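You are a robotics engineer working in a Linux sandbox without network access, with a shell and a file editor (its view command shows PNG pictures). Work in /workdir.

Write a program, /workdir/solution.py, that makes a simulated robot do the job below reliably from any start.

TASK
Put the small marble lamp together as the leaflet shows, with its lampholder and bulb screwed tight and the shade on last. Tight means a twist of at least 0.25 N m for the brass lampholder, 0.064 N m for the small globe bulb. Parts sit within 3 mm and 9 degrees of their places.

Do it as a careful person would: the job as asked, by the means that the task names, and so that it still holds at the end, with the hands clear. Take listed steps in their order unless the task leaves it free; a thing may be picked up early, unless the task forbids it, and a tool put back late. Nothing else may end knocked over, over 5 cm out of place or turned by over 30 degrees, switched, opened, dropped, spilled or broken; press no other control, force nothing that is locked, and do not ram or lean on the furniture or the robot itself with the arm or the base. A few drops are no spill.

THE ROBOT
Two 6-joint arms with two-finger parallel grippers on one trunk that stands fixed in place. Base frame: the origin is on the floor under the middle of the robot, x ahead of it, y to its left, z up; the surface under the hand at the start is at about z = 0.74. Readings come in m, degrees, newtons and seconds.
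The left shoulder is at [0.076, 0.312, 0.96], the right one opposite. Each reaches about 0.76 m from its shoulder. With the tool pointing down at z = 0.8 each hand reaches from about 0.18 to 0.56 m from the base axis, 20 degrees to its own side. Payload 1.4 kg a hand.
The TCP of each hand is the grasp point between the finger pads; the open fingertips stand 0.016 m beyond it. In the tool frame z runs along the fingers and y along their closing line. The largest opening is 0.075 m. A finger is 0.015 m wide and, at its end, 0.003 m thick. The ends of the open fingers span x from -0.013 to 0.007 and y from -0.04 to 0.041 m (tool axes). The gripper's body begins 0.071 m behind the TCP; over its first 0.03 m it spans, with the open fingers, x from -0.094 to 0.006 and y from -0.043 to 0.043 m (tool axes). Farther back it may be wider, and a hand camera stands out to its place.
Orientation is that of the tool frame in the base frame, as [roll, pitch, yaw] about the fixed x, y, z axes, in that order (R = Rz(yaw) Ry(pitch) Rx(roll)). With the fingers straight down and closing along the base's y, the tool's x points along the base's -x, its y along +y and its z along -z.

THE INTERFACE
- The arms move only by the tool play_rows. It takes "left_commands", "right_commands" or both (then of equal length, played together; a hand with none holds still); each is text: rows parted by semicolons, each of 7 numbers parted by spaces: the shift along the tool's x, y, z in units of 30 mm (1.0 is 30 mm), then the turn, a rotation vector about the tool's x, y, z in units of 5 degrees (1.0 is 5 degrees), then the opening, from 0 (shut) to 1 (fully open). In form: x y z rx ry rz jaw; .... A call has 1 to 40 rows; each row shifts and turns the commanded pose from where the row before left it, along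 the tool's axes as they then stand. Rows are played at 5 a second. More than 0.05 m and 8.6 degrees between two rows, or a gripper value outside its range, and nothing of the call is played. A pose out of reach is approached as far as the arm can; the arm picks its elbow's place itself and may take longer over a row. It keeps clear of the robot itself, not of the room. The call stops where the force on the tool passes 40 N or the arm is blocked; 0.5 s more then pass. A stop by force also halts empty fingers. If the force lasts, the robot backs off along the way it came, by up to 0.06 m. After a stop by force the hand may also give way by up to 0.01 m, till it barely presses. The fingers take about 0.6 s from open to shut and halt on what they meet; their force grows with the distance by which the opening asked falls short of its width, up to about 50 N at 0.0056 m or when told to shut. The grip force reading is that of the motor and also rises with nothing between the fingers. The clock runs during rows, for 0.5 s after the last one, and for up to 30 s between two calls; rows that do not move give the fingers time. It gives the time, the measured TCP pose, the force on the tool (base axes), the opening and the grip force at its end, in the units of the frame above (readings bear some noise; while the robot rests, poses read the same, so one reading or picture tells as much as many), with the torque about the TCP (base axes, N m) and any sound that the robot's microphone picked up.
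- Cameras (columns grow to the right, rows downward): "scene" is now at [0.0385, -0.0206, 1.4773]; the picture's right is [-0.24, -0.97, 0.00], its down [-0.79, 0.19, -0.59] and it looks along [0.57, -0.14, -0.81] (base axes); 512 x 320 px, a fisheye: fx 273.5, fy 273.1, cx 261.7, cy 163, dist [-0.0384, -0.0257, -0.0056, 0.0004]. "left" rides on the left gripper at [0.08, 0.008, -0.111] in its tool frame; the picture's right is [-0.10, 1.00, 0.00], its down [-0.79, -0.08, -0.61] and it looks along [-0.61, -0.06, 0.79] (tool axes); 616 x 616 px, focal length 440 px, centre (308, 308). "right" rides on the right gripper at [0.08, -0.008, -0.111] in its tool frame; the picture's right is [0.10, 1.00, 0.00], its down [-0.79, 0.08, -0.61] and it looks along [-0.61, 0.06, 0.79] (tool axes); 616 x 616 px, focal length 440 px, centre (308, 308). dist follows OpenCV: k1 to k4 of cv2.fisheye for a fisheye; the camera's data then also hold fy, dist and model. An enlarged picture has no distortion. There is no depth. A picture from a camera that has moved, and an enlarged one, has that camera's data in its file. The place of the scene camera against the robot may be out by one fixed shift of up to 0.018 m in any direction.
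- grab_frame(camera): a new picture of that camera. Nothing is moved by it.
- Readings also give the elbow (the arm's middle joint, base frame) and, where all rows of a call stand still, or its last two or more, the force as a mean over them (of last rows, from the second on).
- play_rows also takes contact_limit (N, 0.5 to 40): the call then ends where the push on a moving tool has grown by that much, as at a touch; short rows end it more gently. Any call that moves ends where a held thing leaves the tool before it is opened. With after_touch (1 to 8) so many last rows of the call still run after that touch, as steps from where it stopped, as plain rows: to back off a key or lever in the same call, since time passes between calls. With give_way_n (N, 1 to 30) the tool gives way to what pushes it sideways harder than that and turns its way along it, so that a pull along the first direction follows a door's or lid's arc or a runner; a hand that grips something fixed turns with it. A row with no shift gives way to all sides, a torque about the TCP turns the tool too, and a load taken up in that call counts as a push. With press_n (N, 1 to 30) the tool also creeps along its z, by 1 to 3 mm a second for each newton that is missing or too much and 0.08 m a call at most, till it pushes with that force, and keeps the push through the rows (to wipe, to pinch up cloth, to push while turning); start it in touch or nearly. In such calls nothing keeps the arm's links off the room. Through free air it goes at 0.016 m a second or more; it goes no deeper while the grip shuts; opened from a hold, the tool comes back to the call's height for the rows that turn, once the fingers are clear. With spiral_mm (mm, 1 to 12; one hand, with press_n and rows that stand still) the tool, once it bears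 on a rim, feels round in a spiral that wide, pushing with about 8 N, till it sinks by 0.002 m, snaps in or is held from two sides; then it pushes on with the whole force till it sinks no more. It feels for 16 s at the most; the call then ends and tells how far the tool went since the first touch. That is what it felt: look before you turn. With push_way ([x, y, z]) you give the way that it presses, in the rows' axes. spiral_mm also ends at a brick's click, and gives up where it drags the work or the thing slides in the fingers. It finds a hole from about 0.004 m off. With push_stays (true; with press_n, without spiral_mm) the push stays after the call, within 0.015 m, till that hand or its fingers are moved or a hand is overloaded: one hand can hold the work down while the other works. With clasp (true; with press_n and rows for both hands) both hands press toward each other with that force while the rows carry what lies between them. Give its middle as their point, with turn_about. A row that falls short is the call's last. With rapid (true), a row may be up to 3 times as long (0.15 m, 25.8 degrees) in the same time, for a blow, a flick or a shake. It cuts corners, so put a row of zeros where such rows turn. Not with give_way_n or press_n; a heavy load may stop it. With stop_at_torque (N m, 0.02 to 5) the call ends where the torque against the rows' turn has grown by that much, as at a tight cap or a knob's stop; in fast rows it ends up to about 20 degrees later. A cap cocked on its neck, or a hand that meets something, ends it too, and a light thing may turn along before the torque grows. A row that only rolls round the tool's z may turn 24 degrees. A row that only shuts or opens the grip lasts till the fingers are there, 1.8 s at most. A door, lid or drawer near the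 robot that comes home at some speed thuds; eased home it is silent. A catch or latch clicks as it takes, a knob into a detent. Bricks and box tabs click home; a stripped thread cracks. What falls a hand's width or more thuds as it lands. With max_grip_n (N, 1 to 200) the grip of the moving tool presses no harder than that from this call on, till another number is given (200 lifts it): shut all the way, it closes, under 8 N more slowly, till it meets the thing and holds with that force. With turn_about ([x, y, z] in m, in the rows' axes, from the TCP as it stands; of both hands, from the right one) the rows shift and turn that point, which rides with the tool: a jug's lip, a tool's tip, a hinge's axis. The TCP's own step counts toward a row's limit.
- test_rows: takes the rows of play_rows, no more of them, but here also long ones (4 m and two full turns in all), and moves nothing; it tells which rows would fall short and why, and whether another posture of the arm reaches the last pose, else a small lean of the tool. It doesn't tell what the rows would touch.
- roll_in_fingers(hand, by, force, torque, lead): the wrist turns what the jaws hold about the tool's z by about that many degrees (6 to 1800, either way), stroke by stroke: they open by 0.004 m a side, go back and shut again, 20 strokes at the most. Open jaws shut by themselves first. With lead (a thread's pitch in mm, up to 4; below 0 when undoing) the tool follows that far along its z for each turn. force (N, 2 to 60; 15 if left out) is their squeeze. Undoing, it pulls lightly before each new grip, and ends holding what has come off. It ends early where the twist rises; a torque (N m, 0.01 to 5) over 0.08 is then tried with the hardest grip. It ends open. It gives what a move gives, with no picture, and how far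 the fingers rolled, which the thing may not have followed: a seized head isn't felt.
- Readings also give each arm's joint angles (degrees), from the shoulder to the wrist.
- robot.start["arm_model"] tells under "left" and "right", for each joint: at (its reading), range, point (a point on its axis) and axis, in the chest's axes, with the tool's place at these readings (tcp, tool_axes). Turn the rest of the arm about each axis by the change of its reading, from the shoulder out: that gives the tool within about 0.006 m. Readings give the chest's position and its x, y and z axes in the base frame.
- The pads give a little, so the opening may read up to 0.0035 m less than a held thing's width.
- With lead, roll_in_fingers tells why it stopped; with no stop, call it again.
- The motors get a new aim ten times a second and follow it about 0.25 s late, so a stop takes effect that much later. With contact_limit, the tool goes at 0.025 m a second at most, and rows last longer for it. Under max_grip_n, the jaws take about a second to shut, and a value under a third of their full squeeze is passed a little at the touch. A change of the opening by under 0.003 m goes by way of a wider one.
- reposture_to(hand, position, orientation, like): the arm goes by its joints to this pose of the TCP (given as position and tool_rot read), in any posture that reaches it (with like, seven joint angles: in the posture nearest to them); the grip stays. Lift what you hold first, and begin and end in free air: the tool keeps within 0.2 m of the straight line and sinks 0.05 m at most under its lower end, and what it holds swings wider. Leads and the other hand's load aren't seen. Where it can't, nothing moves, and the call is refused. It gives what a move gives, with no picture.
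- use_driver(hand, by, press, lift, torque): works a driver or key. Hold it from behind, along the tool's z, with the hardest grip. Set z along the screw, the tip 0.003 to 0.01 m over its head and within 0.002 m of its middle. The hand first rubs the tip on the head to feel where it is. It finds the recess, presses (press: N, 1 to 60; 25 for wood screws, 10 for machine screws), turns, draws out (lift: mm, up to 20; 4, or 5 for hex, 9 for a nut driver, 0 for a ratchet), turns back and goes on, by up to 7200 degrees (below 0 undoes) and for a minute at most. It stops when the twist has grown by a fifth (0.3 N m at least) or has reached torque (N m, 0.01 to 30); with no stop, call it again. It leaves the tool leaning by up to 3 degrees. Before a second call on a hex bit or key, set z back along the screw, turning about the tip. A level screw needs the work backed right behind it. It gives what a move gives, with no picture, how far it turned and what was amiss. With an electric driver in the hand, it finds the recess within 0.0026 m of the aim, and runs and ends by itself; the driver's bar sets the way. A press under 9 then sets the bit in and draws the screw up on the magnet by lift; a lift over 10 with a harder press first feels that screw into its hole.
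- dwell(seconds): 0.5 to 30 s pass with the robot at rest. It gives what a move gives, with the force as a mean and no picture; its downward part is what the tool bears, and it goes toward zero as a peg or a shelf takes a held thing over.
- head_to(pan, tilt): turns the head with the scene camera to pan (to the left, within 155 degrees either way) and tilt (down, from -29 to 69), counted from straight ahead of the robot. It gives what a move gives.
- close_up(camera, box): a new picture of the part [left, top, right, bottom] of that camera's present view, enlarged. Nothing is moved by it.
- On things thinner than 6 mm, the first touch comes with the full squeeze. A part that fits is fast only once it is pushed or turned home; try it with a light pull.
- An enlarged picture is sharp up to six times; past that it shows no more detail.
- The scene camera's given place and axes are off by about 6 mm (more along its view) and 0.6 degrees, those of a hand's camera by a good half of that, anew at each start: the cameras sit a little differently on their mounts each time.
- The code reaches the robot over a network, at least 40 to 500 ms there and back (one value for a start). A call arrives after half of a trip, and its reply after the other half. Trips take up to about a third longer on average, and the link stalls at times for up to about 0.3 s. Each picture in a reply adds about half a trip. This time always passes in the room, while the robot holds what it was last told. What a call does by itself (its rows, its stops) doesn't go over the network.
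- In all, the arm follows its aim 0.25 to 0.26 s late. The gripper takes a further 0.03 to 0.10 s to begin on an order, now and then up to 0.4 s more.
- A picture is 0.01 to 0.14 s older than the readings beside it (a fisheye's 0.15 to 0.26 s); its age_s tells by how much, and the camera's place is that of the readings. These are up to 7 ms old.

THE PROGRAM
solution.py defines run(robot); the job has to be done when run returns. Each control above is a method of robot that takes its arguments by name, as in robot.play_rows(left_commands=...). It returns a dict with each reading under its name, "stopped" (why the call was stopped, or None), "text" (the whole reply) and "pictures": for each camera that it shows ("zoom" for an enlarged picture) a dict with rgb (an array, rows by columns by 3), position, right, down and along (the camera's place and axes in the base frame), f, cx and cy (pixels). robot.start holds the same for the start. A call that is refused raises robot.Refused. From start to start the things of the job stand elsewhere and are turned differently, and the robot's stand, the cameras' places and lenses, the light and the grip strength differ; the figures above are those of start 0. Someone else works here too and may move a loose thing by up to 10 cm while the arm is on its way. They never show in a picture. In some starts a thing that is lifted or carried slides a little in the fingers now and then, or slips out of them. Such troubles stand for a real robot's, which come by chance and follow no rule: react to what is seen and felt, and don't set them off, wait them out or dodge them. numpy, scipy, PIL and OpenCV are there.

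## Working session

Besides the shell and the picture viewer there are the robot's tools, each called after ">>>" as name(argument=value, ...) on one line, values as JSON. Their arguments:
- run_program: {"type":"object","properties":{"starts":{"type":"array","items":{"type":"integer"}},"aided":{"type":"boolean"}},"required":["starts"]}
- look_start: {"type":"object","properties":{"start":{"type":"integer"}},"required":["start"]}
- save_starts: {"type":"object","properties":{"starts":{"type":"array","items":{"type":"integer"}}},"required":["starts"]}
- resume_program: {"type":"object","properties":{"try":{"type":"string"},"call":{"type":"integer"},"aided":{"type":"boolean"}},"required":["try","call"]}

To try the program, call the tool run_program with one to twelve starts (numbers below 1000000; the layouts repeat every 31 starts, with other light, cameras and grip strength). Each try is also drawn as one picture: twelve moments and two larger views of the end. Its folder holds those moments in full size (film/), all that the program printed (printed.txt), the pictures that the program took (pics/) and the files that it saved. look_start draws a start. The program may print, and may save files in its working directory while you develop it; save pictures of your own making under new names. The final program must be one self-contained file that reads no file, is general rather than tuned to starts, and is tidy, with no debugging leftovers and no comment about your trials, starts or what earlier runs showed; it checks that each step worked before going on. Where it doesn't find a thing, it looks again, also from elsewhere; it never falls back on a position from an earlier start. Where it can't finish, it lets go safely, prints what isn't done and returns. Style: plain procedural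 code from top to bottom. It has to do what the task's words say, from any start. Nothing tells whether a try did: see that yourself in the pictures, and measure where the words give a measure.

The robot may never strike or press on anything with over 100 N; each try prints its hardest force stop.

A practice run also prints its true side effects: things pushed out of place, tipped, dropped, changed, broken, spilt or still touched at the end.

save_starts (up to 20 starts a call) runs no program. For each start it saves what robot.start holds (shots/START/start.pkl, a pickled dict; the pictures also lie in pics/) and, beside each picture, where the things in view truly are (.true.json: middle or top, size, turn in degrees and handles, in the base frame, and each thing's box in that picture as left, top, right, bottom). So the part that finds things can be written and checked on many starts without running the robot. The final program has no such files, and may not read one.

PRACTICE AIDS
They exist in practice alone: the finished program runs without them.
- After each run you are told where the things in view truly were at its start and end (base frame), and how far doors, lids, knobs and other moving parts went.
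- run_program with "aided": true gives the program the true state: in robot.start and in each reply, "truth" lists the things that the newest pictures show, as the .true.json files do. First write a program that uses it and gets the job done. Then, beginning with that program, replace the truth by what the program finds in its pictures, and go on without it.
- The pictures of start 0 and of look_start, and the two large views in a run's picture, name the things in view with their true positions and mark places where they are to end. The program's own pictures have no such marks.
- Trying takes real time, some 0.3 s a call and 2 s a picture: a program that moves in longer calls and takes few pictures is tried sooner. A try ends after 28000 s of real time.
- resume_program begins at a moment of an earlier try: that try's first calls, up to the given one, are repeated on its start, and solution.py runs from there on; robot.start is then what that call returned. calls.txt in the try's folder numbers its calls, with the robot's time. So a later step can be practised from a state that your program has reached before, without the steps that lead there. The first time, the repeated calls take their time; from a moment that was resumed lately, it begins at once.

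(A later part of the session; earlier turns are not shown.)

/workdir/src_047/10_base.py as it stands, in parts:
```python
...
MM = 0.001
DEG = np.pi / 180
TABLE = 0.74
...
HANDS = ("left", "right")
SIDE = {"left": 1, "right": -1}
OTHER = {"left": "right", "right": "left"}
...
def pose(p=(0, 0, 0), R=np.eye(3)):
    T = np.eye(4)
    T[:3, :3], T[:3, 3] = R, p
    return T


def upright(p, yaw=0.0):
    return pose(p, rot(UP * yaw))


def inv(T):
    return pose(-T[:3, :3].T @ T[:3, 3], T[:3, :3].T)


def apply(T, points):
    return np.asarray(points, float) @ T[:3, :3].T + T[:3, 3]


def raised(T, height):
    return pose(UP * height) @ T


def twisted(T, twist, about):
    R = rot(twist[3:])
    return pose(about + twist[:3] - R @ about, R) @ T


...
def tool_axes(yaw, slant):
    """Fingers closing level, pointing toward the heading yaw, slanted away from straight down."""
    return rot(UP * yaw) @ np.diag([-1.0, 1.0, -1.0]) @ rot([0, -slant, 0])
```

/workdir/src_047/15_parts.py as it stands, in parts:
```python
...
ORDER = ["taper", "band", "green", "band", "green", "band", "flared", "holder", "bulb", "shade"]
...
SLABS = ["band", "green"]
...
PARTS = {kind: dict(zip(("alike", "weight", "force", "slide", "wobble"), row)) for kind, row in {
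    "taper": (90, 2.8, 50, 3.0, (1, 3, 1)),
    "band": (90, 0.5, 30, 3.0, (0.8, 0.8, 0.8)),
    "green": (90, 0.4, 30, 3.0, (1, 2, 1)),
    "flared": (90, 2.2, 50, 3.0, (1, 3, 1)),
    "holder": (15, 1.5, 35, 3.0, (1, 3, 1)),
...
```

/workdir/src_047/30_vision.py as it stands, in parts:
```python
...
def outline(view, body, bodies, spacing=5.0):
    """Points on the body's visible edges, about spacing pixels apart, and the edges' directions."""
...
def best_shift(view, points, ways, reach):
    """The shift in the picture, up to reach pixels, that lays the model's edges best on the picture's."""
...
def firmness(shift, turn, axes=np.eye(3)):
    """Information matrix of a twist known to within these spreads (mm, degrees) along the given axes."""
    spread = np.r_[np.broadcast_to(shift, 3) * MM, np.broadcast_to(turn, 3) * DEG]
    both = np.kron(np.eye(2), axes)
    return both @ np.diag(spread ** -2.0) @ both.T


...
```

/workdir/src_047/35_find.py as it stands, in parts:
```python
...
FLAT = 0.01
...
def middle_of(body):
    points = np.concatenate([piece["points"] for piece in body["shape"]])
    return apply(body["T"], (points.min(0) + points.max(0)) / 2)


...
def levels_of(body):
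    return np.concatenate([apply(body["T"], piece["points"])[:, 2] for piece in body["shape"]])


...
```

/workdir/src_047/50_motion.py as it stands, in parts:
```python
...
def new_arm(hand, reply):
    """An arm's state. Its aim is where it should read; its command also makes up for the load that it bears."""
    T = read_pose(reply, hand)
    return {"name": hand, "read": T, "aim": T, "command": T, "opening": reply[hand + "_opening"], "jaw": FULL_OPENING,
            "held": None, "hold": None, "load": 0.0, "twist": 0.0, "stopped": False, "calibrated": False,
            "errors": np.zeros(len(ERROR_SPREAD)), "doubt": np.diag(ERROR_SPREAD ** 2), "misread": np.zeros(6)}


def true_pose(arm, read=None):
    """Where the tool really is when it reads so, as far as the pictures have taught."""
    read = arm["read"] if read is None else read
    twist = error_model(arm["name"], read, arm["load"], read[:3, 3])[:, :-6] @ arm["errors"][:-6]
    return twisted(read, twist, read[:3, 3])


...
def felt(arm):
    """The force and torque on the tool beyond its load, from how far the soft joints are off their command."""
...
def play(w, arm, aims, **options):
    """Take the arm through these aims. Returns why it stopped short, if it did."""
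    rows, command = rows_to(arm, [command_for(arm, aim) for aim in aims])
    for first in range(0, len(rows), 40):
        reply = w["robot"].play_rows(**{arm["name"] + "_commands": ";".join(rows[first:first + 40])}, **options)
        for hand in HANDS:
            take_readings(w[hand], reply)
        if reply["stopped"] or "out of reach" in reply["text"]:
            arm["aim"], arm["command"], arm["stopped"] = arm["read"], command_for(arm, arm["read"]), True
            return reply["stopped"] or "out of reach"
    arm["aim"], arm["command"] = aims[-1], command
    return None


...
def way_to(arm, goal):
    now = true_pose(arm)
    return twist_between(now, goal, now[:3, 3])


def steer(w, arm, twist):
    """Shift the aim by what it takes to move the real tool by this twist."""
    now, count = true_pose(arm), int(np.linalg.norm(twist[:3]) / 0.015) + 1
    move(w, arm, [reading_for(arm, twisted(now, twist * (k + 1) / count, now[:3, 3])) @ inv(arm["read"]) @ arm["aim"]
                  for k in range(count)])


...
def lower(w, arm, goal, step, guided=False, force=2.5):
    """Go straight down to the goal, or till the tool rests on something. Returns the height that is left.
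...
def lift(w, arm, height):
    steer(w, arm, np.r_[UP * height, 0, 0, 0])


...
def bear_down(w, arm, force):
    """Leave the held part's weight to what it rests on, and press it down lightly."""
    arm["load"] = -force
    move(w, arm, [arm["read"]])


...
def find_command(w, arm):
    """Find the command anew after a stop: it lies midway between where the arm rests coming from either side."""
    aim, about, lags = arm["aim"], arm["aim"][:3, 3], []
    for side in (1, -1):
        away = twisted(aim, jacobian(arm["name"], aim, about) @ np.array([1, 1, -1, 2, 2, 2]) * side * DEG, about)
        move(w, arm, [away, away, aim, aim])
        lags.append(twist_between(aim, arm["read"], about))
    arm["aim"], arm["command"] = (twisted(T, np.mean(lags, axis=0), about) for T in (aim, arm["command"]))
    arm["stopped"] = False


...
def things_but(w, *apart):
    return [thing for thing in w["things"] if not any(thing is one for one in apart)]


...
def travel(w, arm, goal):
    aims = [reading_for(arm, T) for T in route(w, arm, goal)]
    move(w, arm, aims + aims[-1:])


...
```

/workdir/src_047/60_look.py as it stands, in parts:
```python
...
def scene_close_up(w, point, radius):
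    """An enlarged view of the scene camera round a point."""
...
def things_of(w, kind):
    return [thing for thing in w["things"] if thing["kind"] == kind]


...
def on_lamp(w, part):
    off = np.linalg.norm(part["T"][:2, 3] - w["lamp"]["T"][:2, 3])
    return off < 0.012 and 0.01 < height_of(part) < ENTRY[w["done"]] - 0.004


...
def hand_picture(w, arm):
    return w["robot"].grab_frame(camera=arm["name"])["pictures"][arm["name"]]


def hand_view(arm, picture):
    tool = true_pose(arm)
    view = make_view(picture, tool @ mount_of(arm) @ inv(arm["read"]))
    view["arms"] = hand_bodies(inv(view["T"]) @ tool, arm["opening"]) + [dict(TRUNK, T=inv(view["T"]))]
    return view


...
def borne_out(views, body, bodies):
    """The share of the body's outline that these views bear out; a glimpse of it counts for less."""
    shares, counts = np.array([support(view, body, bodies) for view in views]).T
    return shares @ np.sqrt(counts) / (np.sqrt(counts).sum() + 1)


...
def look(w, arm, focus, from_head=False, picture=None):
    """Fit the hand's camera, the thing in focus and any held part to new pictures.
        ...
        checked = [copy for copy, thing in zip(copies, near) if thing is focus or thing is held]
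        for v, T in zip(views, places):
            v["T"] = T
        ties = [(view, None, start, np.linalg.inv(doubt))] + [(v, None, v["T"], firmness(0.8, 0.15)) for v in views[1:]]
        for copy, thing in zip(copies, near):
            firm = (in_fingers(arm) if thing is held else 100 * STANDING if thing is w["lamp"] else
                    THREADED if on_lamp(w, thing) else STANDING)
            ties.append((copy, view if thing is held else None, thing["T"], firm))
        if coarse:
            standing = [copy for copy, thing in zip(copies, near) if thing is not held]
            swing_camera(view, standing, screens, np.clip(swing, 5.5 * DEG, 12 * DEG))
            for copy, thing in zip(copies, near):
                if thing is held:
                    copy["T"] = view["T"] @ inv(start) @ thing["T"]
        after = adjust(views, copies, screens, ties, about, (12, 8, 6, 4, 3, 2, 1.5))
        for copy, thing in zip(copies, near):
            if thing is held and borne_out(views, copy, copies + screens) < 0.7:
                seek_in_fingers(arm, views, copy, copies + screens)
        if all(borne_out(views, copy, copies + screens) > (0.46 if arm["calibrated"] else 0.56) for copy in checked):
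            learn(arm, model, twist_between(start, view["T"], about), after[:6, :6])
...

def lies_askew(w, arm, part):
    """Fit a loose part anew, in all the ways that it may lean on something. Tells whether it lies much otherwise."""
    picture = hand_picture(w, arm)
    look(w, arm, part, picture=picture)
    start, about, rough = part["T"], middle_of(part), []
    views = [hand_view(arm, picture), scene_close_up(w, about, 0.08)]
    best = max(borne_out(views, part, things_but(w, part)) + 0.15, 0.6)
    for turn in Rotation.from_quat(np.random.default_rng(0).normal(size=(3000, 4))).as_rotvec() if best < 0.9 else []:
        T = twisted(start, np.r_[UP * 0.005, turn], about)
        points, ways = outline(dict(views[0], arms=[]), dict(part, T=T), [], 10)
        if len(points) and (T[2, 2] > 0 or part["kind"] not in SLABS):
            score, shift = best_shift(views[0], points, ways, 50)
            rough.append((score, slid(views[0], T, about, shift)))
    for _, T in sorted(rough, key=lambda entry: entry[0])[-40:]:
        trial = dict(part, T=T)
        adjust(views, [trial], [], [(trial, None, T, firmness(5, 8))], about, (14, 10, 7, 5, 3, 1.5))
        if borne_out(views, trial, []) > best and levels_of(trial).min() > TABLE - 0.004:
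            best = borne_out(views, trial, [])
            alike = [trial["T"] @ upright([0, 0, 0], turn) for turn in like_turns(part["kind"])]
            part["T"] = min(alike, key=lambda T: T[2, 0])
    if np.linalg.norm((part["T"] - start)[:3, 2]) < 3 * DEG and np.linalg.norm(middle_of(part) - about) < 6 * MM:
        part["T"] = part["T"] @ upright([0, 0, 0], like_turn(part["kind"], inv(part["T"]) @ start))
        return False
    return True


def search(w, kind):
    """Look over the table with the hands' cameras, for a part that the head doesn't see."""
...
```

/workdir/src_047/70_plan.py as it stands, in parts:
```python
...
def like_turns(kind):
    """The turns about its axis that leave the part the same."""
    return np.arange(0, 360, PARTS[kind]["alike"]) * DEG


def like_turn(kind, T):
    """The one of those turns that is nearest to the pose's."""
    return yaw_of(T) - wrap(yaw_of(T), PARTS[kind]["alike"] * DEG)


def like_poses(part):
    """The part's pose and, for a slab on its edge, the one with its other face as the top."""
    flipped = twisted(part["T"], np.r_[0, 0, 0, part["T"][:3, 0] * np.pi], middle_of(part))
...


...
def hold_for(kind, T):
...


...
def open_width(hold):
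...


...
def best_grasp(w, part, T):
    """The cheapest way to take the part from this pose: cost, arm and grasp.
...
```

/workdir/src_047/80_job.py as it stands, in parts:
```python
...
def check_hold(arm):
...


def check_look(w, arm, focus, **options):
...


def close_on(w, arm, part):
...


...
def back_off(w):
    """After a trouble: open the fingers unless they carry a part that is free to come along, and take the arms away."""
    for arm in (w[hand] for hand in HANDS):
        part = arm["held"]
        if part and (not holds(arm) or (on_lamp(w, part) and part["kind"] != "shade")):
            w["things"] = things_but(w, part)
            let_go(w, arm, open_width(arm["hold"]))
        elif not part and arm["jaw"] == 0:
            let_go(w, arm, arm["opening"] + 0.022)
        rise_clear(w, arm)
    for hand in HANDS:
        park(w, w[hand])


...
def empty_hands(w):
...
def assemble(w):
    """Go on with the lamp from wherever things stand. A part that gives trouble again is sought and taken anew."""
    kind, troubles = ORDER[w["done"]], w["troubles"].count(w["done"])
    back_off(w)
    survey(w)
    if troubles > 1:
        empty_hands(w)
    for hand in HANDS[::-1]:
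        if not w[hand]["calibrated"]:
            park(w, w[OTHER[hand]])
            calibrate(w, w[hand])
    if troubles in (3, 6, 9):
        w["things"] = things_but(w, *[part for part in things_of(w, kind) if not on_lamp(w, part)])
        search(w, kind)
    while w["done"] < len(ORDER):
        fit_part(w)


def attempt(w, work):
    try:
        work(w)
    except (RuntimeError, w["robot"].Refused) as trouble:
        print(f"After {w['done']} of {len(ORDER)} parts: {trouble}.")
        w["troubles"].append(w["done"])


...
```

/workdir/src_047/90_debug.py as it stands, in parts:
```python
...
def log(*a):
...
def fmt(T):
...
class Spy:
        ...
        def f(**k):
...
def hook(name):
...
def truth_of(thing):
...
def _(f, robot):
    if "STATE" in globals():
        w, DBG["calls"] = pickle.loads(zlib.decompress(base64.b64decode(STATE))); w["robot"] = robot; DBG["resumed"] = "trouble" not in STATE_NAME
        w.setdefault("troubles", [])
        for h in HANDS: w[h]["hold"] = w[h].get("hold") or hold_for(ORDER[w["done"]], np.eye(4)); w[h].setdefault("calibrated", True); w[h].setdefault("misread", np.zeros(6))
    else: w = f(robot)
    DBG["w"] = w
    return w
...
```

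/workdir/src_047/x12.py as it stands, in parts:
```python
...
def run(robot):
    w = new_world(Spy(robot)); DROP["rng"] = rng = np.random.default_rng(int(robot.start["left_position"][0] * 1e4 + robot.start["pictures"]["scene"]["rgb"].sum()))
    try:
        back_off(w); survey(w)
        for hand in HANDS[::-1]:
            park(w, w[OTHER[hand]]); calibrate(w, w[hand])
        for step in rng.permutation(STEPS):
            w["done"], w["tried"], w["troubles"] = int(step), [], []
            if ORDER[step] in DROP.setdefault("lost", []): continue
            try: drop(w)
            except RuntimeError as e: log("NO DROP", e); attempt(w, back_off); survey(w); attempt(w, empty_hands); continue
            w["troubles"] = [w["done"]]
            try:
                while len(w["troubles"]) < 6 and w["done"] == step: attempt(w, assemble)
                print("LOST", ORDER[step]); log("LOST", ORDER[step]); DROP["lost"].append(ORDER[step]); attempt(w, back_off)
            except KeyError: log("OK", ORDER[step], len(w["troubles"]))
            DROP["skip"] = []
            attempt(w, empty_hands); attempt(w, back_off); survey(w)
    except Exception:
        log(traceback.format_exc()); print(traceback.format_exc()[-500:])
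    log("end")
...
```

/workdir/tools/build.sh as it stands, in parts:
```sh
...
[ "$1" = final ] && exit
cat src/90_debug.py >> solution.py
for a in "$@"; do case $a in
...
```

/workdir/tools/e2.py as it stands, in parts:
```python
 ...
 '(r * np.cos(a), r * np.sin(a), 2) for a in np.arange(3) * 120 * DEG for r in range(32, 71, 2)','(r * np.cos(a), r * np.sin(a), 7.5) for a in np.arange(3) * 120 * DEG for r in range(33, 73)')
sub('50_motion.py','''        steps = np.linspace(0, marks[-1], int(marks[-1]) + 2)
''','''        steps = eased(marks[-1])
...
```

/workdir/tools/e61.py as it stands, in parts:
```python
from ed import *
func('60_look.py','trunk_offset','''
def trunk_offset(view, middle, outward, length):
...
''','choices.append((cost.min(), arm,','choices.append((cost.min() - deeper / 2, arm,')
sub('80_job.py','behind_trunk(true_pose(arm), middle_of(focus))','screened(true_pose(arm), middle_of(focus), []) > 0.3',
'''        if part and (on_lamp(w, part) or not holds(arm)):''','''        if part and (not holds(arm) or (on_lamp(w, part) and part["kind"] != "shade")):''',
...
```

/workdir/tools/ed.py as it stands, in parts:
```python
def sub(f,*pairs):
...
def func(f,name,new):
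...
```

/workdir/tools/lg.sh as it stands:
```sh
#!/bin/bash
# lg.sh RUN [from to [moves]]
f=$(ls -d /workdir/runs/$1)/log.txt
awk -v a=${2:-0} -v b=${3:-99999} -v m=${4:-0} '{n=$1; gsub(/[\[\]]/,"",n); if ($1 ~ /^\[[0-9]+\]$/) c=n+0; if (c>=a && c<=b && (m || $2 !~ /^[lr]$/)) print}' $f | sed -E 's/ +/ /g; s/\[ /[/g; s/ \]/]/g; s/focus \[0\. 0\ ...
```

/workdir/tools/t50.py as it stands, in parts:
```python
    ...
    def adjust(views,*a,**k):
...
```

```bash
cd /workdir; tools/lg.sh 047_start188 406 495 1 | grep -vE "\] (leaflet|foot|shade|holder|ring|taper|bulb|flared|band|spokes|survey|attempt|tray)" | cut -c1-230 | head -70
```

```text
[407] green [187.1 -35.2 740.] yaw 1.4 lean 0.0 0.69 TRUE yaw -178.0 tilt 0 z [0.74 0.754] diff [-0.9 -0.2 -0.]
[407] green [229.1 38.6 740.] yaw -24.8 lean 0.0 0.72 TRUE yaw 65.0 tilt 0 z [0.74 0.754] diff [-0.9 -0.4 -0.]
[407] ==== step 2 green
[409] l t597 n44 true [230.7 44.5 799.3] yaw -114.7 lag [-0.8 0.7 0.1 -0.2 0.3 0.] F [0.1 0.6 0.5] T [-0.12 0.04 0.] Tz -0.03 o 58.5 g 0.1 
[410] look left green True [green 0.91/91 green 0.79/131] tool [0.9 0.4 -0.1 0.1 0. 0.] focus [-0.9 0.2 0. 0.1] TRUE yaw 65.0 tilt 0 z [0.74 0.754] diff [-1.8 -0.2 0.]
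[412] look left green True [green 0.90/91 green 0.77/131] tool [0.1 0.1 0.1 0. 0. -0.] focus [0.1 0.2 0. -0.] TRUE yaw 65.0 tilt 0 z [0.74 0.754] diff [-1.7 -0. 0.]
[413] l t601 n2 true [232.4 43.2 784.4] yaw -114.8 lag [1. -0.2 0.2 -0.1 0.1 -0.1] F [0.5 0.6 0.5] T [-0.03 0.09 -0.09] Tz -0.01 o 58.5 g 0.0 
[414] l t602 n1 true [232.4 44. 772.8] yaw -114.6 lag [2.1 0.1 0.7 -0.2 -0.2 0.1] F [0.8 1.1 1.] T [-0.08 0.09 -0.08] Tz 0.06 o 58.5 g 0.1 
[415] !! play_rows None left hand out of reach approached as far as the arm can: row 1 row 1: the arm would meet the robots body; short by 0.005 m and 0.0 degrees
[415] l t602 n1 true [230.7 44.4 766.8] yaw -114.7 lag [0. 0. 0. 0. 0. 0.] F [-0. 0. 0.] T [-0. -0. -0.] Tz -0.01 o 58.5 g 0.0 
[415] TROUBLE the left arm stopped: out of reach [assemble fit_part take lower steer move]
[416] l t603 n2 true [230.6 45.4 794.1] yaw -114.7 lag [-0. 1.1 -1. 0.2 0.3 -0.] F [0.6 0.6 -0.] T [-0.03 0.12 -0.12] Tz 0.06 o 58.5 g 0.1 
[418] l t614 n44 true [170.5 559.5 981.3] yaw 49.9 lag [1.2 -0.2 1.3 -0.1 0.2 -0.1] F [1. -0.5 1.] T [-0.01 0.23 0.07] Tz 0.01 o 58.5 g 0.1 
[419] l t615 n4 true [167.9 558.7 980.3] yaw 49.8 lag [-1.5 -1. 0.3 -0.1 0.3 -0.1] F [-0.4 -0.2 0.4] T [0. -0. -0.04] Tz 0.01 o 58.5 g 0.0 
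[420] l t616 n4 true [171.1 559.3 980.9] yaw 49.8 lag [1.8 -0.4 0.9 0. -0.1 -0.2] F [1. -0.4 0.5] T [0.03 0.16 0.06] Tz 0.02 o 58.5 g 0.0 
[429] green [187.1 -35.2 740.] yaw 1.4 lean 0.0 0.69 TRUE yaw -178.0 tilt 0 z [0.74 0.754] diff [-0.9 -0.2 -0.]
[429] green [228.3 39. 740.] yaw -24.7 lean 0.0 0.72 TRUE yaw 65.0 tilt 0 z [0.74 0.754] diff [-1.7 -0. 0.]
[429] ==== step 2 green
[431] l t629 n44 true [232.5 44.9 798.6] yaw -114.7 lag [1.8 0.8 -0.7 -0.1 0.3 0.] F [1.5 1.6 0.6] T [-0.16 0.28 -0.25] Tz -0.01 o 58.5 g 0.0 
[432] look left green True [green 0.89/90 green 0.79/129] tool [0.7 0.4 0. 0.1 0. 0.] focus [-0.3 0. 0. -0.] TRUE yaw 65.0 tilt 0 z [0.74 0.754] diff [-2. -0. 0.1]
[434] look left green True [green 0.89/90 green 0.78/129] tool [0.2 0.1 0. 0. 0. 0.] focus [0.1 0.1 0. 0.1] TRUE yaw 65.0 tilt 0 z [0.74 0.754] diff [-1.9 0.1 0.1]
[435] l t633 n1 true [230.1 43.8 783.3] yaw -114.7 lag [1.4 0.3 -1.5 -0.1 -0.1 0.] F [0.9 0.1 -1.2] T [-0.13 0.14 -0.1] Tz -0.04 o 58.5 g 0.0 
[436] l t634 n1 true [229.9 43.8 771.] yaw -114.6 lag [1. -0. -1.9 -0. -0.3 0.1] F [0.4 -0.9 -2.2] T [-0.09 0.04 0.02] Tz -0.06 o 58.5 g 0.1 
[437] !! play_rows None left hand out of reach approached as far as the arm can: row 1 row 1: the arm would meet the robots body; short by 0.004 m and 0.0 degrees
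[437] l t635 n1 true [230.1 44.9 763.7] yaw -114.4 lag [0. -0. 0. 0. 0. 0.] F [-0. 0. 0.] T [-0. -0. -0.] Tz -0.01 o 58.5 g 0.1 
[437] TROUBLE the left arm stopped: out of reach [assemble fit_part take lower steer move]
[438] l t636 n3 true [229. 45.6 794.9] yaw -114.5 lag [-1. 0.7 -0.1 0. 0.1 -0.1] F [-0.2 0.2 0.2] T [-0.02 -0.03 0.01] Tz 0.0 o 58.5 g 0.0 
[440] l t646 n44 true [170. 560.1 981.7] yaw 49.8 lag [0.6 0.4 1.8 -0.2 -0. -0.2] F [-0. -0.1 1.2] T [-0.11 0.03 -0.03] Tz 0.02 o 58.5 g 0.1 
[441] l t648 n4 true [168.8 559.5 981.3] yaw 49.7 lag [-0.6 -0.2 1.4 -0.3 0.1 -0.3] F [-0.7 -0. 1.2] T [-0.13 -0.06 -0.09] Tz -0.03 o 58.5 g 0.1 
[442] l t649 n4 true [170.1 559.5 981.6] yaw 49.9 lag [0.8 -0.2 1.8 0.2 -0.3 -0.1] F [-0. -0.3 0.9] T [0.01 -0.04 -0.] Tz -0.01 o 58.5 g 0.1 
[451] green [187.1 -35.2 740.] yaw 1.4 lean 0.0 0.69 TRUE yaw -178.0 tilt 0 z [0.74 0.754] diff [-0.9 -0.2 -0.]
[451] green [228.1 39.1 740.1] yaw -24.7 lean 0.0 0.72 TRUE yaw 65.0 tilt 0 z [0.74 0.754] diff [-1.9 0.1 0.1]
[452] l t659 n34 true [251. 220. 970.5] yaw -94.5 lag [1.1 0. 0.5 -0.2 0.1 0.5] F [0.8 0.7 0.3] T [-0.16 0.17 0.05] Tz 0.05 o 75.0 g 0.1 
[453] ==== step 2 green
[454] l t664 n17 true [232.6 45. 799.9] yaw -114.6 lag [1.9 1.1 0.7 0.2 -0.4 0.2] F [0.3 1. 1.2] T [0.01 -0.02 -0.01] Tz 0.06 o 57.7 g 0.2 
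[455] look left green True [green 0.91/90 green 0.79/129] tool [0.4 0.4 0. 0.1 0. -0.] focus [-0.4 0.2 0. 0.2] TRUE yaw 65.0 tilt 0 z [0.74 0.754] diff [-2. -0.1 0.]
[457] look left green True [green 0.91/90 green 0.80/129] tool [0.1 0.1 0.1 0. 0. -0.] focus [0.1 0.2 0. -0.] TRUE yaw 65.0 tilt 0 z [0.74 0.754] diff [-2. 0.1 0.1]
[458] l t668 n2 true [230.5 43. 784.8] yaw -114.7 lag [2. -0.2 1.4 -0.3 -0.6 0.1] F [0.1 0.6 1.] T [-0.02 -0.06 0.04] Tz -0.04 o 57.7 g 0.0 
[459] l t669 n1 true [229.6 44.1 772.1] yaw -114.6 lag [1.1 0.1 0.6 -0.1 -0.3 0.1] F [0. 0.3 0.5] T [-0.02 -0.04 0.06] Tz 0.01 o 57.7 g 0.0 
[460] l t670 n1 true [230. 43.9 765.8] yaw -114.7 lag [1. -0.1 4.7 -0.1 -0.2 0.1] F [-0.4 2.3 5.] T [0.13 -0.13 -0.01] Tz 0.03 o 57.7 g 0.2 
[461] l t670 n1 true [230.3 44.3 764.3] yaw -114.5 lag [1.1 0.1 7.2 -0.1 -0.1 0.2] F [-0.5 3.7 8.1] T [0.23 -0.16 -0.03] Tz 0.01 o 57.7 g 0.0 
[462] look left green True [green 0.94/86 green 0.80/128] tool [-0. -0.2 0.2 -0. -0. -0.] focus [0.1 0.2 0.1 -0.] TRUE yaw 65.0 tilt 0 z [0.74 0.754] diff [-1.8 0.3 0.1]
[462] TROUBLE the left hand touches something [assemble fit_part take settle]
[463] l t672 n3 true [227.2 45.7 792.3] yaw -114.7 lag [-2. 1.6 4.5 0.1 0.1 0.] F [-1.1 2.4 5.1] T [0.14 -0.23 0.05] Tz -0.01 o 57.7 g 0.0 
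[465] l t683 n47 true [170.2 559.7 985.1] yaw 50.0 lag [0.6 -0.1 5.4 0.2 0.1 -0.] F [0.3 -1. 3.5] T [-0.08 0.21 0.03] Tz 0.03 o 57.7 g 0.2 
[474] green [186.3 -35. 740.] yaw 1.7 lean 0.0 0.66 TRUE yaw -178.0 tilt 0 z [0.74 0.754] diff [-1.7 -0. -0.]
[474] green [228.2 39.3 740.1] yaw -24.6 lean 0.0 0.56 TRUE yaw 65.0 tilt 0 z [0.74 0.754] diff [-1.8 0.3 0.1]
[474] ==== step 2 green
[476] l t695 n44 true [230.2 45.8 805.5] yaw -114.4 lag [-0.4 1.4 6.2 -0.2 0.1 0.3] F [-0.7 3.5 6.6] T [0.09 -0.16 0.01] Tz -0.02 o 57.7 g 0.0 
[477] look left green True [green 0.90/91 green 0.82/130] tool [0.5 0.6 0.1 0.1 0. -0.] focus [-0.2 -0.2 0. 0.] TRUE yaw 65.0 tilt 0 z [0.74 0.754] diff [-2.1 0.1 0.1]
[479] look left green True [green 0.90/91 green 0.81/130] tool [0.1 0.1 0. 0. 0. -0.] focus [0.1 0.1 0. -0.] TRUE yaw 65.0 tilt 0 z [0.74 0.754] diff [-2. 0.2 0.1]
[479] TROUBLE the left hand touches something [assemble fit_part take settle]
[481] l t709 n46 true [170.9 560.2 986.4] yaw 50.0 lag [1.5 0.7 6.6 0.4 0. -0.] F [0.7 -1.1 4.1] T [-0.11 0.28 0.06] Tz 0.02 o 57.7 g 0.1 
[490] green [186.3 -35. 740.] yaw 1.7 lean 0.0 0.66 TRUE yaw -178.0 tilt 0 z [0.74 0.754] diff [-1.7 -0. -0.]
[490] green [228. 39.2 740.1] yaw -24.6 lean 0.0 0.56 TRUE yaw 65.0 tilt 0 z [0.74 0.754] diff [-2. 0.2 0.1]
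[490] ==== step 2 green
[492] l t722 n44 true [230.3 46.3 806.] yaw -114.6 lag [-0. 1.9 6.6 -0. 0.1 -0.] F [-0.3 4.4 7.6] T [0.11 -0.1 -0.15] Tz 0.03 o 57.7 g 0.1 
[493] look left green True [green 0.90/91 green 0.80/131] tool [0. 0.4 -0.1 0.1 0. -0.1] focus [-0. 0. 0. 0.] TRUE yaw 65.0 tilt 0 z [0.74 0.754] diff [-2. 0.2 0.2]
[495] look left green True [green 0.89/91 green 0.80/131] tool [0.1 0.1 0. 0. -0. -0.1] focus [0.1 0.1 0. -0.] TRUE yaw 65.0 tilt 0 z [0.74 0.754] diff [-1.9 0.4 0.2]
[495] TROUBLE the left hand touches something [assemble fit_part take settle]
[495] LOST green
```

```bash
cd /workdir; F='\] (leaflet|foot|shade|holder|ring|taper|bulb|flared|spokes|survey|attempt|tray)'; tools/lg.sh 047_start193 336 366 1 | grep -vE "$F" | cut -c1-200 ; echo; tools/lg.sh 047_start192 270 300 0 | grep -vE "$F" | cut -c1-200; echo;  tools/lg.sh 047_start196 140 160 1 | grep -vE "$F" | cut -c1-200; tools/lg.sh 047_start196 250 260 1 | grep -vE "$F" | cut -c1-200
```

```text
[336] l t479 n2 true [454.2 27.4 962.] yaw -90.5 lag [0.6 0.3 -1.6 0.5 -0. 0.2] F [0. -0.4 -0.4] T [0.08 -0.02 0.05] Tz -0.01 o 36.7 g 30.6 
[336] OK band 2
[337] l t487 n29 true [267.8 290.3 781.8] yaw -75.3 lag [0.1 0.4 0.3 0.3 0.3 -0.] F [0.3 -0.4 -0.] T [0.11 0.11 0.02] Tz 0.03 o 36.7 g 31.3 
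[339] look left band True [band 0.00/0 0.00/0 band 0.94/101 0.55/62] tool [-0.7 -0.2 0.4 -0.2 0.1 -0.1] focus [-0.7 -0.1 -0. -0.2] TRUE yaw -86.0 tilt 30 z [0.74 0.763] diff [-234.2 -4.8 20.8]
[339] held [269.8 280.2 770.3] yaw -75.2 lean 0.4 in hand [0.6 0.1 0.2 0. -0.3 0.] to lamp [-185.2 262. 30.3] TRUE yaw -86.0 tilt 30 z [0.74 0.763] diff [-234.2 -4.8 20.8]
[340] l t488 n2 true [267.1 289.7 767.6] yaw -75.2 lag [0.1 0.2 0.9 0.3 0.4 -0.1] F [0.2 -0.3 0.9] T [0.15 0.16 -0.04] Tz 0.01 o 36.7 g 30.5 
[341] l t489 n1 true [267.1 289.8 762.5] yaw -75.2 lag [-0. 0.3 -0.1 0.3 0.1 -0.1] F [0.2 -0.3 -0.3] T [0.06 0.05 -0.01] Tz 0.0 o 36.7 g 30.8 
[342] l t490 n1 true [267.8 289.9 759.2] yaw -75.3 lag [0.7 0.4 0.5 0.3 -0. -0.1] F [0.2 -0.2 0.3] T [0.09 0.09 -0.03] Tz -0.02 o 36.7 g 30.9 
[343] l t491 n1 true [267.9 289.9 758.] yaw -75.1 lag [0.8 0.4 3.4 -0.1 -0.1 0.1] F [-1.1 1.9 5.3] T [0.1 0.07 -0.1] Tz -0.03 o 36.7 g 30.6 
[344] l t491 n1 true [267.7 289.7 758.3] yaw -75.1 lag [-0.3 -0.1 0.2 0.1 0.2 -0.] F [0.1 -0.2 0.2] T [0.04 0.06 -0.01] Tz -0.03 o 36.7 g 30.4 
[345] l t492 n2 true [272.4 291. 759.4] yaw -75.1 lag [4.8 1.3 1.2 0.2 -0.7 0.] F [0.7 -0. 0.6] T [0.04 0.11 -0.01] Tz 0.01 o 59.7 g 0.1 
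[346] l t494 n3 true [266.9 288.4 797.3] yaw -75.1 lag [-0.8 -1.3 -1. -0.1 0.2 -0.] F [0.8 -1.7 -2.5] T [0.06 0.02 0.11] Tz 0.01 o 59.7 g 0.0 
[347] l t501 n32 true [170.7 558.6 980.5] yaw 49.9 lag [0.3 -1.5 0.6 -0.2 0. -0.1] F [0.3 -0.5 0.5] T [0.04 0.07 0.01] Tz 0.03 o 59.7 g 0.1 
[356] green [400.1 207.6 740.] yaw 11.8 lean 0.0 0.64 TRUE yaw 102.0 tilt 0 z [0.74 0.754] diff [1.1 -2.4 -0.]
[356] band [273.8 -293.6 740.] yaw 14.9 lean 0.0 0.62 TRUE yaw 106.0 tilt 179 z [0.772 0.777] diff [-1.2 -16.6 -32.5]
[356] green [272. 82.8 740.] yaw 74.6 lean 0.0 0.67 TRUE yaw -166.0 tilt 180 z [0.74 0.754] diff [0. 44.8 0.]
[356] band [270.6 279.8 740.] yaw -75.0 lean 0.0 0.44 TRUE yaw -86.0 tilt 30 z [0.74 0.763] diff [-233.4 -5.2 -9.5]
[356] band [506.8 283. 748.] yaw -175.9 lean 25.0 0.21 TRUE yaw -86.0 tilt 30 z [0.74 0.763] diff [1.8 -2.1 -1.7]
[357] l t513 n32 true [267.2 288.3 795.4] yaw -74.9 lag [-1.1 -0.2 -0.6 0.1 0.3 0.] F [0.3 -0.7 -1.] T [0.05 0.03 0.04] Tz -0.01 o 59.7 g 0.2 
[358] look left band True [band 0.61/23 band 0.74/122] tool [-0.3 0. 0. 0. -0.1 -0.1] focus [-0.1 0.9 0. 0.4] TRUE yaw -86.0 tilt 30 z [0.74 0.763] diff [-233.6 -4.3 -9.5]
[359] l t514 n1 true [269.6 289.8 782.3] yaw -74.7 lag [0.5 0.1 0.5 0.1 -0. -0.] F [0.1 0. 0.6] T [0.05 0.06 -0.04] Tz -0.04 o 59.7 g 0.1 
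[360] l t515 n1 true [268.8 289.5 781.5] yaw -74.7 lag [1.2 0.2 0.8 0.1 -0.3 -0.1] F [0.1 0.1 0.7] T [0.04 0.02 -0.02] Tz 0.06 o 59.7 g 0.0 
[361] l t516 n1 true [267.6 289.3 770.1] yaw -74.6 lag [0.4 0. 1.5 -0.1 -0.1 -0.] F [-0.3 0.6 2.] T [0.04 0.03 -0.05] Tz 0.06 o 59.7 g 0.1 
[362] l t517 n1 true [267.9 289. 758.3] yaw -74.7 lag [0.5 -0.3 1.2 -0.1 -0. -0.2] F [-0.1 0.3 1.5] T [0.04 0.07 -0.09] Tz -0.02 o 59.7 g 0.0 
[363] look left band True [band 0.67/15 band 0.94/110] tool [-0.2 1.2 0. -0.1 -0. -0.] focus [0.2 -1.1 0.1 -0.] TRUE yaw -86.0 tilt 30 z [0.74 0.763] diff [-233.4 -5.4 -9.4]
[364] l t518 n1 true [269.3 289.6 757.5] yaw -74.4 lag [1.6 1. 2.5 -0.3 -0.1 0.1] F [-1.1 2.5 4.8] T [-0.06 0.03 -0.15] Tz 0.14 o 59.8 g 0.1 
[365] l t519 n1 true [269.4 289.5 757.3] yaw -74.2 lag [2.6 2.1 3.6 -0.4 -0.3 0.5] F [-1.7 3.8 7.] T [-0.09 0. -0.14] Tz 0.04 o 59.8 g 0.1 
[365] NO DROP the left hand touches something
[366] l t521 n6 true [266.1 285.1 831.1] yaw -74.6 lag [-0.8 -2.2 -0.4 -0.4 -0. 0.1] F [0.6 -1.8 -1.9] T [0.06 -0.03 0.16] Tz 0.02 o 60.1 g 0.1 

[270] OK band 1
[273] look left band True [band 0.90/102 0.00/0] tool [-1. 1.5 -0.5 -0.2 -0.2 0.] focus [-0.8 1.4 -0.1 0.1] TRUE yaw 90.0 tilt 169 z [0.74 0.752] diff [-225.3 -141.1 22.5]
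[273] held [267.7 -113.1 766.] yaw -74.6 lean 0.9 in hand [-0.4 0.1 -0.2 -0.1 0.1 0.] to lamp [-134.9 18.3 26.] TRUE yaw 90.0 tilt 169 z [0.74 0.752] diff [-225.3 -141.1 22.5]
[295] green [346.6 296.9 740.] yaw -1.2 lean 0.0 0.69 TRUE yaw -91.0 tilt 0 z [0.74 0.754] diff [0.6 -0.1 0.]
[295] band [493.1 25.4 740.] yaw -2.0 lean 0.0 0.57 TRUE yaw 90.0 tilt 169 z [0.74 0.752] diff [0.1 -2.6 -3.5]
[295] green [272.6 206.5 740.] yaw -15.0 lean 0.0 0.73 TRUE yaw 166.0 tilt 179 z [0.761 0.776] diff [1.6 10.5 -21.]
[295] band [278.8 -135.9 740.] yaw 14.8 lean 0.0 0.52 TRUE yaw 90.0 tilt 169 z [0.74 0.752] diff [-214.2 -163.9 -3.5]
[295] band [277.2 -142.2 753.] yaw 105.4 lean 25.0 0.30 TRUE yaw 90.0 tilt 169 z [0.74 0.752] diff [-216.1 -169.2 9.3]
[297] look right band False [band 0.71/84 band 0.42/109] tool [0. -0. 0. 0. 0. 0.] 
[299] look right band False [band 0.73/84 band 0.44/109] tool [0. 0. 0. 0. 0. 0.] 
[299] NO DROP the band isnt where it should be

[140] look left band True [band 0.96/148 band 0.80/115] tool [-0.1 0. -0. -0. -0. 0.] focus [-0.2 -0.1 0. -0.] TRUE yaw -90.0 tilt 10 z [0.74 0.751] diff [-3.9 3. -0.7]
[141] l t255 n2 true [464.2 366.3 785.9] yaw 90.8 lag [0.1 1. 1.8 -0.2 0. -0.1] F [-0.1 0.7 0.6] T [-0.17 -0.01 -0.08] Tz -0.03 o 60.0 g 0.1 
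[142] l t256 n1 true [464.1 365.4 773.8] yaw 90.8 lag [0.1 0.5 1.7 -0.1 0.1 -0.] F [-0.1 0.2 0.8] T [-0.09 0.03 0.] Tz -0.01 o 60.0 g 0.0 
[143] l t257 n1 true [464.2 365.7 762.9] yaw 90.7 lag [0.2 0.6 1.6 -0.1 0.1 -0.1] F [-0.1 0.3 0.7] T [-0.1 0.03 -0.] Tz -0.02 o 60.0 g 0.0 
[144] look left band True [band 0.94/235 band 0.79/103] tool [-0.2 -0.3 -0. -0. 0. 0.] focus [-0.1 0.3 0. 0.1] TRUE yaw -90.0 tilt 10 z [0.74 0.751] diff [-3.9 3.2 -0.7]
[145] l t259 n1 true [465.5 365.1 761.1] yaw 90.7 lag [1.6 -0.3 2.2 -0.1 -0.2 -0.2] F [-0. -0.1 1.] T [-0.03 0.03 -0.01] Tz 0.0 o 60.0 g 0.0 
[146] l t260 n1 true [463. 366.9 759.8] yaw 90.9 lag [0.3 0.7 1.4 -0. -0.2 -0.1] F [-0.1 0.4 0.3] T [-0.09 -0.06 -0.09] Tz -0.02 o 60.0 g 0.0 
[147] l t261 n1 true [463.1 365.3 759.8] yaw 90.9 lag [-0.3 -0.2 0.9 0. -0.1 -0.2] F [-0.1 0. 0.3] T [-0.02 -0.06 -0.06] Tz -0.03 o 60.0 g 0.1 
[148] l t262 n1 true [464.6 367. 760.8] yaw 90.9 lag [0.5 1. 1.5 0. -0.2 -0.1] F [-0. 0.5 0.3] T [-0.08 -0.05 -0.08] Tz 0.03 o 60.0 g 0.1 
[149] l t263 n1 true [464.9 366.4 760.6] yaw 90.9 lag [1.1 0.9 1.5 0.1 -0.3 -0.] F [0. 0.3 0.4] T [-0.06 -0.02 -0.05] Tz -0.02 o 60.0 g 0.0 
[150] l t264 n1 true [464.1 365.7 760.4] yaw 90.9 lag [0.7 0.4 1.4 0.1 -0.2 -0.1] F [-0. 0.2 0.4] T [-0.04 -0.02 -0.04] Tz -0.01 o 60.0 g 0.0 
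[151] l t266 n2 true [464. 366.1 759.9] yaw 91.0 lag [0.5 0.8 0.9 0.1 -0.2 -0.] F [0. 0.3 0.2] T [-0.05 -0.01 -0.04] Tz 0.0 o 36.9 g 27.0 {max_grip_n: 30}
[152] !! play_rows stopped in row 3 left hand: the held thing left the tool; the commanded pose is now the measured one stopped in row 3 left hand: the held thing left the tool; the commanded pose is 
[152] l t268 n3 true [464. 366.3 799.7] yaw 91.0 lag [0. 0. -0. 0. 0. 0.] F [-0. -0. 0.] T [-0. -0. 0.] Tz -0.03 o 0.1 g 0.1 
[152] TROUBLE the left arm stopped: stopped in row 3 left hand: the held thing left the tool; the commanded pose is now the measured one [assemble fit_part take lift steer move]
[152] LOST band
[153] l t269 n2 true [463.5 366.3 799.7] yaw 91.0 lag [-0.5 0. -0.1 0. 0.1 -0.] F [-0.1 0. -0.1] T [0. -0.02 -0.02] Tz 0.03 o 60.1 g 0.0 
[154] l t275 n24 true [170.3 560.4 978.2] yaw 50.3 lag [-0. 0.3 -1.6 -0.2 0.5 0.3] F [0.7 0.1 -0.8] T [0.03 0.17 0.1] Tz 0.02 o 60.1 g 0.0 
[155] l t276 n4 true [169.1 561.2 979.3] yaw 50.0 lag [-1.2 1.1 -0.5 -0.3 0.6 -0.] F [-0.2 0.4 0.1] T [-0.13 0.06 -0.02] Tz 0.0 o 60.1 g 0.0 
[156] l t278 n4 true [171.1 559.7 979.2] yaw 49.7 lag [0.8 -0.4 -0.6 0. -0.1 -0.3] F [0.3 -0.1 -0.4] T [0.05 0.03 -0.02] Tz 0.0 o 60.1 g 0.1 
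[250] l t424 n1 true [553.3 -41.2 770.9] yaw -61.0 lag [0.5 0.7 3.6 0.1 -0. 0.1] F [-0.9 0.8 1.3] T [0.07 -0.02 0.02] Tz -0.03 o 57.7 g 0.0 
[251] l t425 n1 true [553.9 -41.1 760.7] yaw -61.0 lag [0.4 0.4 3.3 0.3 0. -0.] F [-0.9 0.8 1.4] T [0.13 0.01 -0.02] Tz -0.01 o 57.7 g 0.1 
[252] look left green True [green 0.74/117] tool [-0.4 0.1 0.1 0.1 0.1 -0.] focus [0.6 -0.1 -0. -0.] TRUE yaw -151.0 tilt 0 z [0.74 0.754] diff [-0.8 2.7 -0.]
[253] l t426 n1 true [556.3 -41.5 760.1] yaw -60.8 lag [1.6 -0.4 4.9 -0.1 -0.2 -0.] F [-0.7 0.7 1.4] T [0.07 0.02 -0.02] Tz -0.02 o 57.7 g 0.0 
[254] l t427 n1 true [555. -40.7 757.5] yaw -60.8 lag [1.4 -0.5 3.7 -0.1 -0.2 0.] F [-0.5 0.5 1.] T [0.05 0.03 -0.02] Tz 0.01 o 57.7 g 0.0 
[255] l t428 n1 true [555.1 -40.7 757.6] yaw -60.8 lag [1.5 -0.5 3.2 -0.2 -0.2 0.1] F [-0.3 0.3 0.7] T [0.01 0.01 0.02] Tz 0.03 o 57.7 g 0.0 
[256] l t431 n2 true [555. -41.1 757.] yaw -60.9 lag [1.4 -0.9 2.6 -0.3 -0.2 -0.1] F [0. 0.2 0.4] T [-0.02 0.04 -0.02] Tz 0.03 o 35.1 g 28.4 {max_grip_n: 30}
[257] l t432 n3 true [554.4 -39.6 793.2] yaw -60.8 lag [-0.5 1.5 -3.7 -0. 0.2 0.1] F [0.7 -0.2 -0.9] T [-0.13 0.02 -0.03] Tz -0.02 o 35.1 g 29.1 
[258] !! play_rows stopped in row 13 left hand: the held thing left the tool; the commanded pose is now the measured one stopped in row 13 left hand: the held thing left the tool; the commanded pose i
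[258] l t435 n20 true [555.9 -42.1 918.7] yaw -61.0 lag [0. 0. 0. 0. 0. 0.] F [-0. 0. 0.] T [-0. -0. 0.] Tz -0.01 o 4.5 g 0.0 
[258] NO DROP the left arm stopped: stopped in row 13 left hand: the held thing left the tool; the commanded pose is now the measured one
[259] l t436 n2 true [554.7 -39.6 913.1] yaw -60.9 lag [-1.4 2.6 -5.8 0.5 0.8 0.2] F [0.3 0.2 -0.8] T [-0.06 0.03 -0.03] Tz 0.01 o 57.5 g 0.1 
[260] l t445 n37 true [169.1 561.5 981.1] yaw 49.8 lag [-0.7 1.5 1.4 0.6 0.5 -0.2] F [0.1 -0. 0.6] T [0.04 0.12 -0.01] Tz -0.01 o 57.5 g 0.0 
```

```bash
cd /workdir/tools; python3 - <<'E'
from ed import *
sub('60_look.py','''        if coarse:
            standing = [copy for copy, thing in zip(copies, near) if thing is not held]
''','''        standing = [copy for copy, thing in zip(copies, near) if thing is not held]
        if coarse and standing:
''')
func('60_look.py','lies_askew','''
def likely_poses(view, part):
    """The part turned about its middle in all ways, the slighter ones more finely; the poses that fit best."""
    about, rough = middle_of(part), []
    for turn in np.random.default_rng(0).normal(size=(3000, 3)) * np.linspace(5, 70, 3000)[:, None] * DEG:
        T = twisted(part["T"], np.r_[0, 0, 0, turn], about)
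        points, ways = outline(dict(view, arms=[]), dict(part, T=T), [], 10)
        if len(points) and (T[2, 2] > 0 or part["kind"] not in SLABS):
            score, shift = best_shift(view, points, ways, 50)
            way = view["T"][:3, :2] @ shift * apply(inv(view["T"]), about)[2] / view["f"]
            rough.append((score * np.sqrt(len(points)), pose(way) @ T))
    return [T for _, T in sorted(rough, key=lambda entry: entry[0])[-80:]]


def lies_askew(w, arm, part):
    """Fit a loose part anew, in all the ways that it may lean on something. Tells whether it lies much otherwise."""
    picture = hand_picture(w, arm)
    look(w, arm, part, picture=picture)
    start, about = part["T"], middle_of(part)
    view, head = hand_view(arm, picture), scene_close_up(w, about, 0.08)
    best = max(borne_out([view, head], part, things_but(w, part)) + 0.13, 0.55)
    for T in likely_poses(view, part) if best < 0.85 else []:
        trial, views = dict(part, T=T), [view, dict(head)]
        adjust([view], [trial], [], [(trial, None, T, firmness(5, 8))], about, (10, 7, 5, 3))
        ties = [(trial, None, trial["T"], firmness(5, 8)), (views[1], None, head["T"], firmness(1.5, FLAT))]
        adjust(views, [trial], [], ties, about, (6, 4, 3, 1.5))
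        score = borne_out(views, trial, []) - 3 * np.linalg.norm(middle_of(trial) - about)
        if score > best and levels_of(trial).min() > TABLE - 0.004:
            alike = [trial["T"] @ upright([0, 0, 0], turn) for turn in like_turns(part["kind"])]
            best, part["T"] = score, min(alike, key=lambda T: T[2, 0])
    if np.linalg.norm((part["T"] - start)[:3, 2]) < 3 * DEG and np.linalg.norm(middle_of(part) - about) < 6 * MM:
        part["T"] = part["T"] @ upright([0, 0, 0], like_turn(part["kind"], inv(part["T"]) @ start))
        return False
    return True
''')
func('50_motion.py','settle','''
def rests(arm):
    return felt(arm)[2] > 4


def settle(w, arm, goal, within=0.9 * MM):
    """Work off what friction leaves between the tool and its goal, unless it comes to rest just above that."""
    for gain in (1.0, 0.9, 0.7, 0.7, 0.5, 0.5):
        way = way_to(arm, goal)
        if rests(arm) and np.linalg.norm(way[:2]) < 3 * MM and abs(way[2]) < 6 * MM:
            return
        if np.linalg.norm(felt(arm)[:3]) > 7:
            raise RuntimeError(f"the {arm['name']} hand touches something")
        if np.linalg.norm(way[:3]) < within and np.linalg.norm(way[3:]) < within / 0.075:
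            return
        steer(w, arm, gain * way)
''')
func('80_job.py','take','''
def reach_for(w, parts):
    """Bring a hand over the one of these parts that is easiest to take. Returns the arm, the part and the grasp."""
    choices = [(*best_grasp(w, part, T), part, T) for part in parts for T in like_poses(part)]
    cost, arm, grasp, part, part["T"] = min(choices, key=lambda entry: entry[0])
    if np.isinf(cost):
        raise RuntimeError(f"no hand can take the {part['kind']}")
    w["tried"].append((arm["name"], part["T"] @ grasp))
    park(w, w[OTHER[arm["name"]]])
    arm["hold"] = hold_for(part["kind"], part["T"])
    arm["jaw"] = open_width(arm["hold"])
    travel(w, arm, raised(part["T"] @ grasp, arm["hold"]["hover"] * MM))
    return arm, part, grasp


def take(w):
    """Grip the next part, and lift it unless it is on the rod or in its thread already. Returns the arm."""
    kind = ORDER[w["done"]]
    if not things_of(w, kind):
        search(w, kind)
    parts = [part for part in things_of(w, kind) if on_lamp(w, part)] or things_of(w, kind)
    if not parts:
        raise RuntimeError(f"the {kind} isn't in sight")
    arm, part, grasp = reach_for(w, parts)
    for _ in range(3):
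        if w["done"] not in w["troubles"] or on_lamp(w, part) or not lies_askew(w, arm, part):
            break
        arm, part, grasp = reach_for(w, parts)
    check_look(w, arm, part)
    settle(w, arm, raised(part["T"] @ grasp, arm["hold"]["hover"] * MM - 0.015), 2 * MM)
    if lower(w, arm, raised(part["T"] @ grasp, 3 * MM), 0.012, force=6) > 4 * MM:
        raise RuntimeError(f"the hand can't get down to the {kind}")
    check_look(w, arm, part)
    settle(w, arm, part["T"] @ grasp)
    if rests(arm):
        bear_down(w, arm, 1.5)
    close_on(w, arm, part)
    arm["grip"], arm["load"], arm["aim"] = inv(true_pose(arm)) @ part["T"], PARTS[kind]["weight"], arm["read"]
    if kind == "shade" or not on_lamp(w, part):
        lift(w, arm, 0.085 if on_lamp(w, part) else 0.04)
        check_hold(arm)
    return arm
''')
sub('80_job.py','''    if troubles > 1:
        empty_hands(w)
''','','''    if troubles in (3, 6, 9):
''','''    if troubles in (3, 6, 9):
        empty_hands(w)
''',
'''    for hand in HANDS:
        park(w, w[hand])
''','''    for arm in (w[hand] for hand in HANDS):
        arm["adrift"] |= bool(w["troubles"]) and not parked(arm)
        park(w, arm)
''')
func('50_motion.py','park','''
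def parking_pose(hand):
    return pose([0.17, 0.56 * SIDE[hand], 0.98], tool_axes(50 * DEG * SIDE[hand], 20 * DEG))


def parked(arm):
    return np.linalg.norm(way_to(arm, parking_pose(arm["name"]))[:3]) < 0.04


def park(w, arm):
    if not parked(arm):
        travel(w, arm, parking_pose(arm["name"]))
    if arm["adrift"]:
        find_command(w, arm)
''')
s=open('../src/50_motion.py').read()
s=s.replace('arm["stopped"]','arm["adrift"]').replace('"stopped": False','"adrift": False').replace('Find the command anew after a stop:','Find the command anew after a trouble:')
open('../src/50_motion.py','w').write(s)
E
grep -n "stopped\|adrift" ../src/[1-8]*.py; awk 'length>120' ../src/[1-8]*.py
```

```text
../src/50_motion.py:19:            "held": None, "hold": None, "load": 0.0, "twist": 0.0, "adrift": False, "calibrated": False,
../src/50_motion.py:84:    """Take the arm through these aims. Returns why it stopped short, if it did."""
../src/50_motion.py:90:        if reply["stopped"] or "out of reach" in reply["text"]:
../src/50_motion.py:91:            arm["aim"], arm["command"], arm["adrift"] = arm["read"], command_for(arm, arm["read"]), True
../src/50_motion.py:92:            return reply["stopped"] or "out of reach"
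../src/50_motion.py:100:        raise RuntimeError(f"the {arm['name']} arm stopped: {stop}")
../src/50_motion.py:176:    arm["adrift"] = False
../src/50_motion.py:277:    if arm["adrift"]:
../src/80_job.py:257:        arm["adrift"] |= bool(w["troubles"]) and not parked(arm)
```

```bash
cd /workdir/tools; python3 - <<'E'
from ed import *
sub('80_job.py','except (RuntimeError, w["robot"].Refused) as trouble:','except (RuntimeError, ValueError, w["robot"].Refused) as trouble:')
sub('x12.py','len(w["troubles"]) < 6','len(w["troubles"]) < 8')
sub('90_debug.py','w[h].setdefault("calibrated", True);','w[h].setdefault("calibrated", True); w[h].setdefault("adrift", False);')
E
cd ..; cat >> src/90_debug.py <<'E'
@hook("lies_askew")
def _(f, w, arm, part):
    out = f(w, arm, part); log("askew", out, fmt(part["T"]), truth_of(part)); return out
E
tools/build.sh src/x12.py
```

```text
(no output)
```

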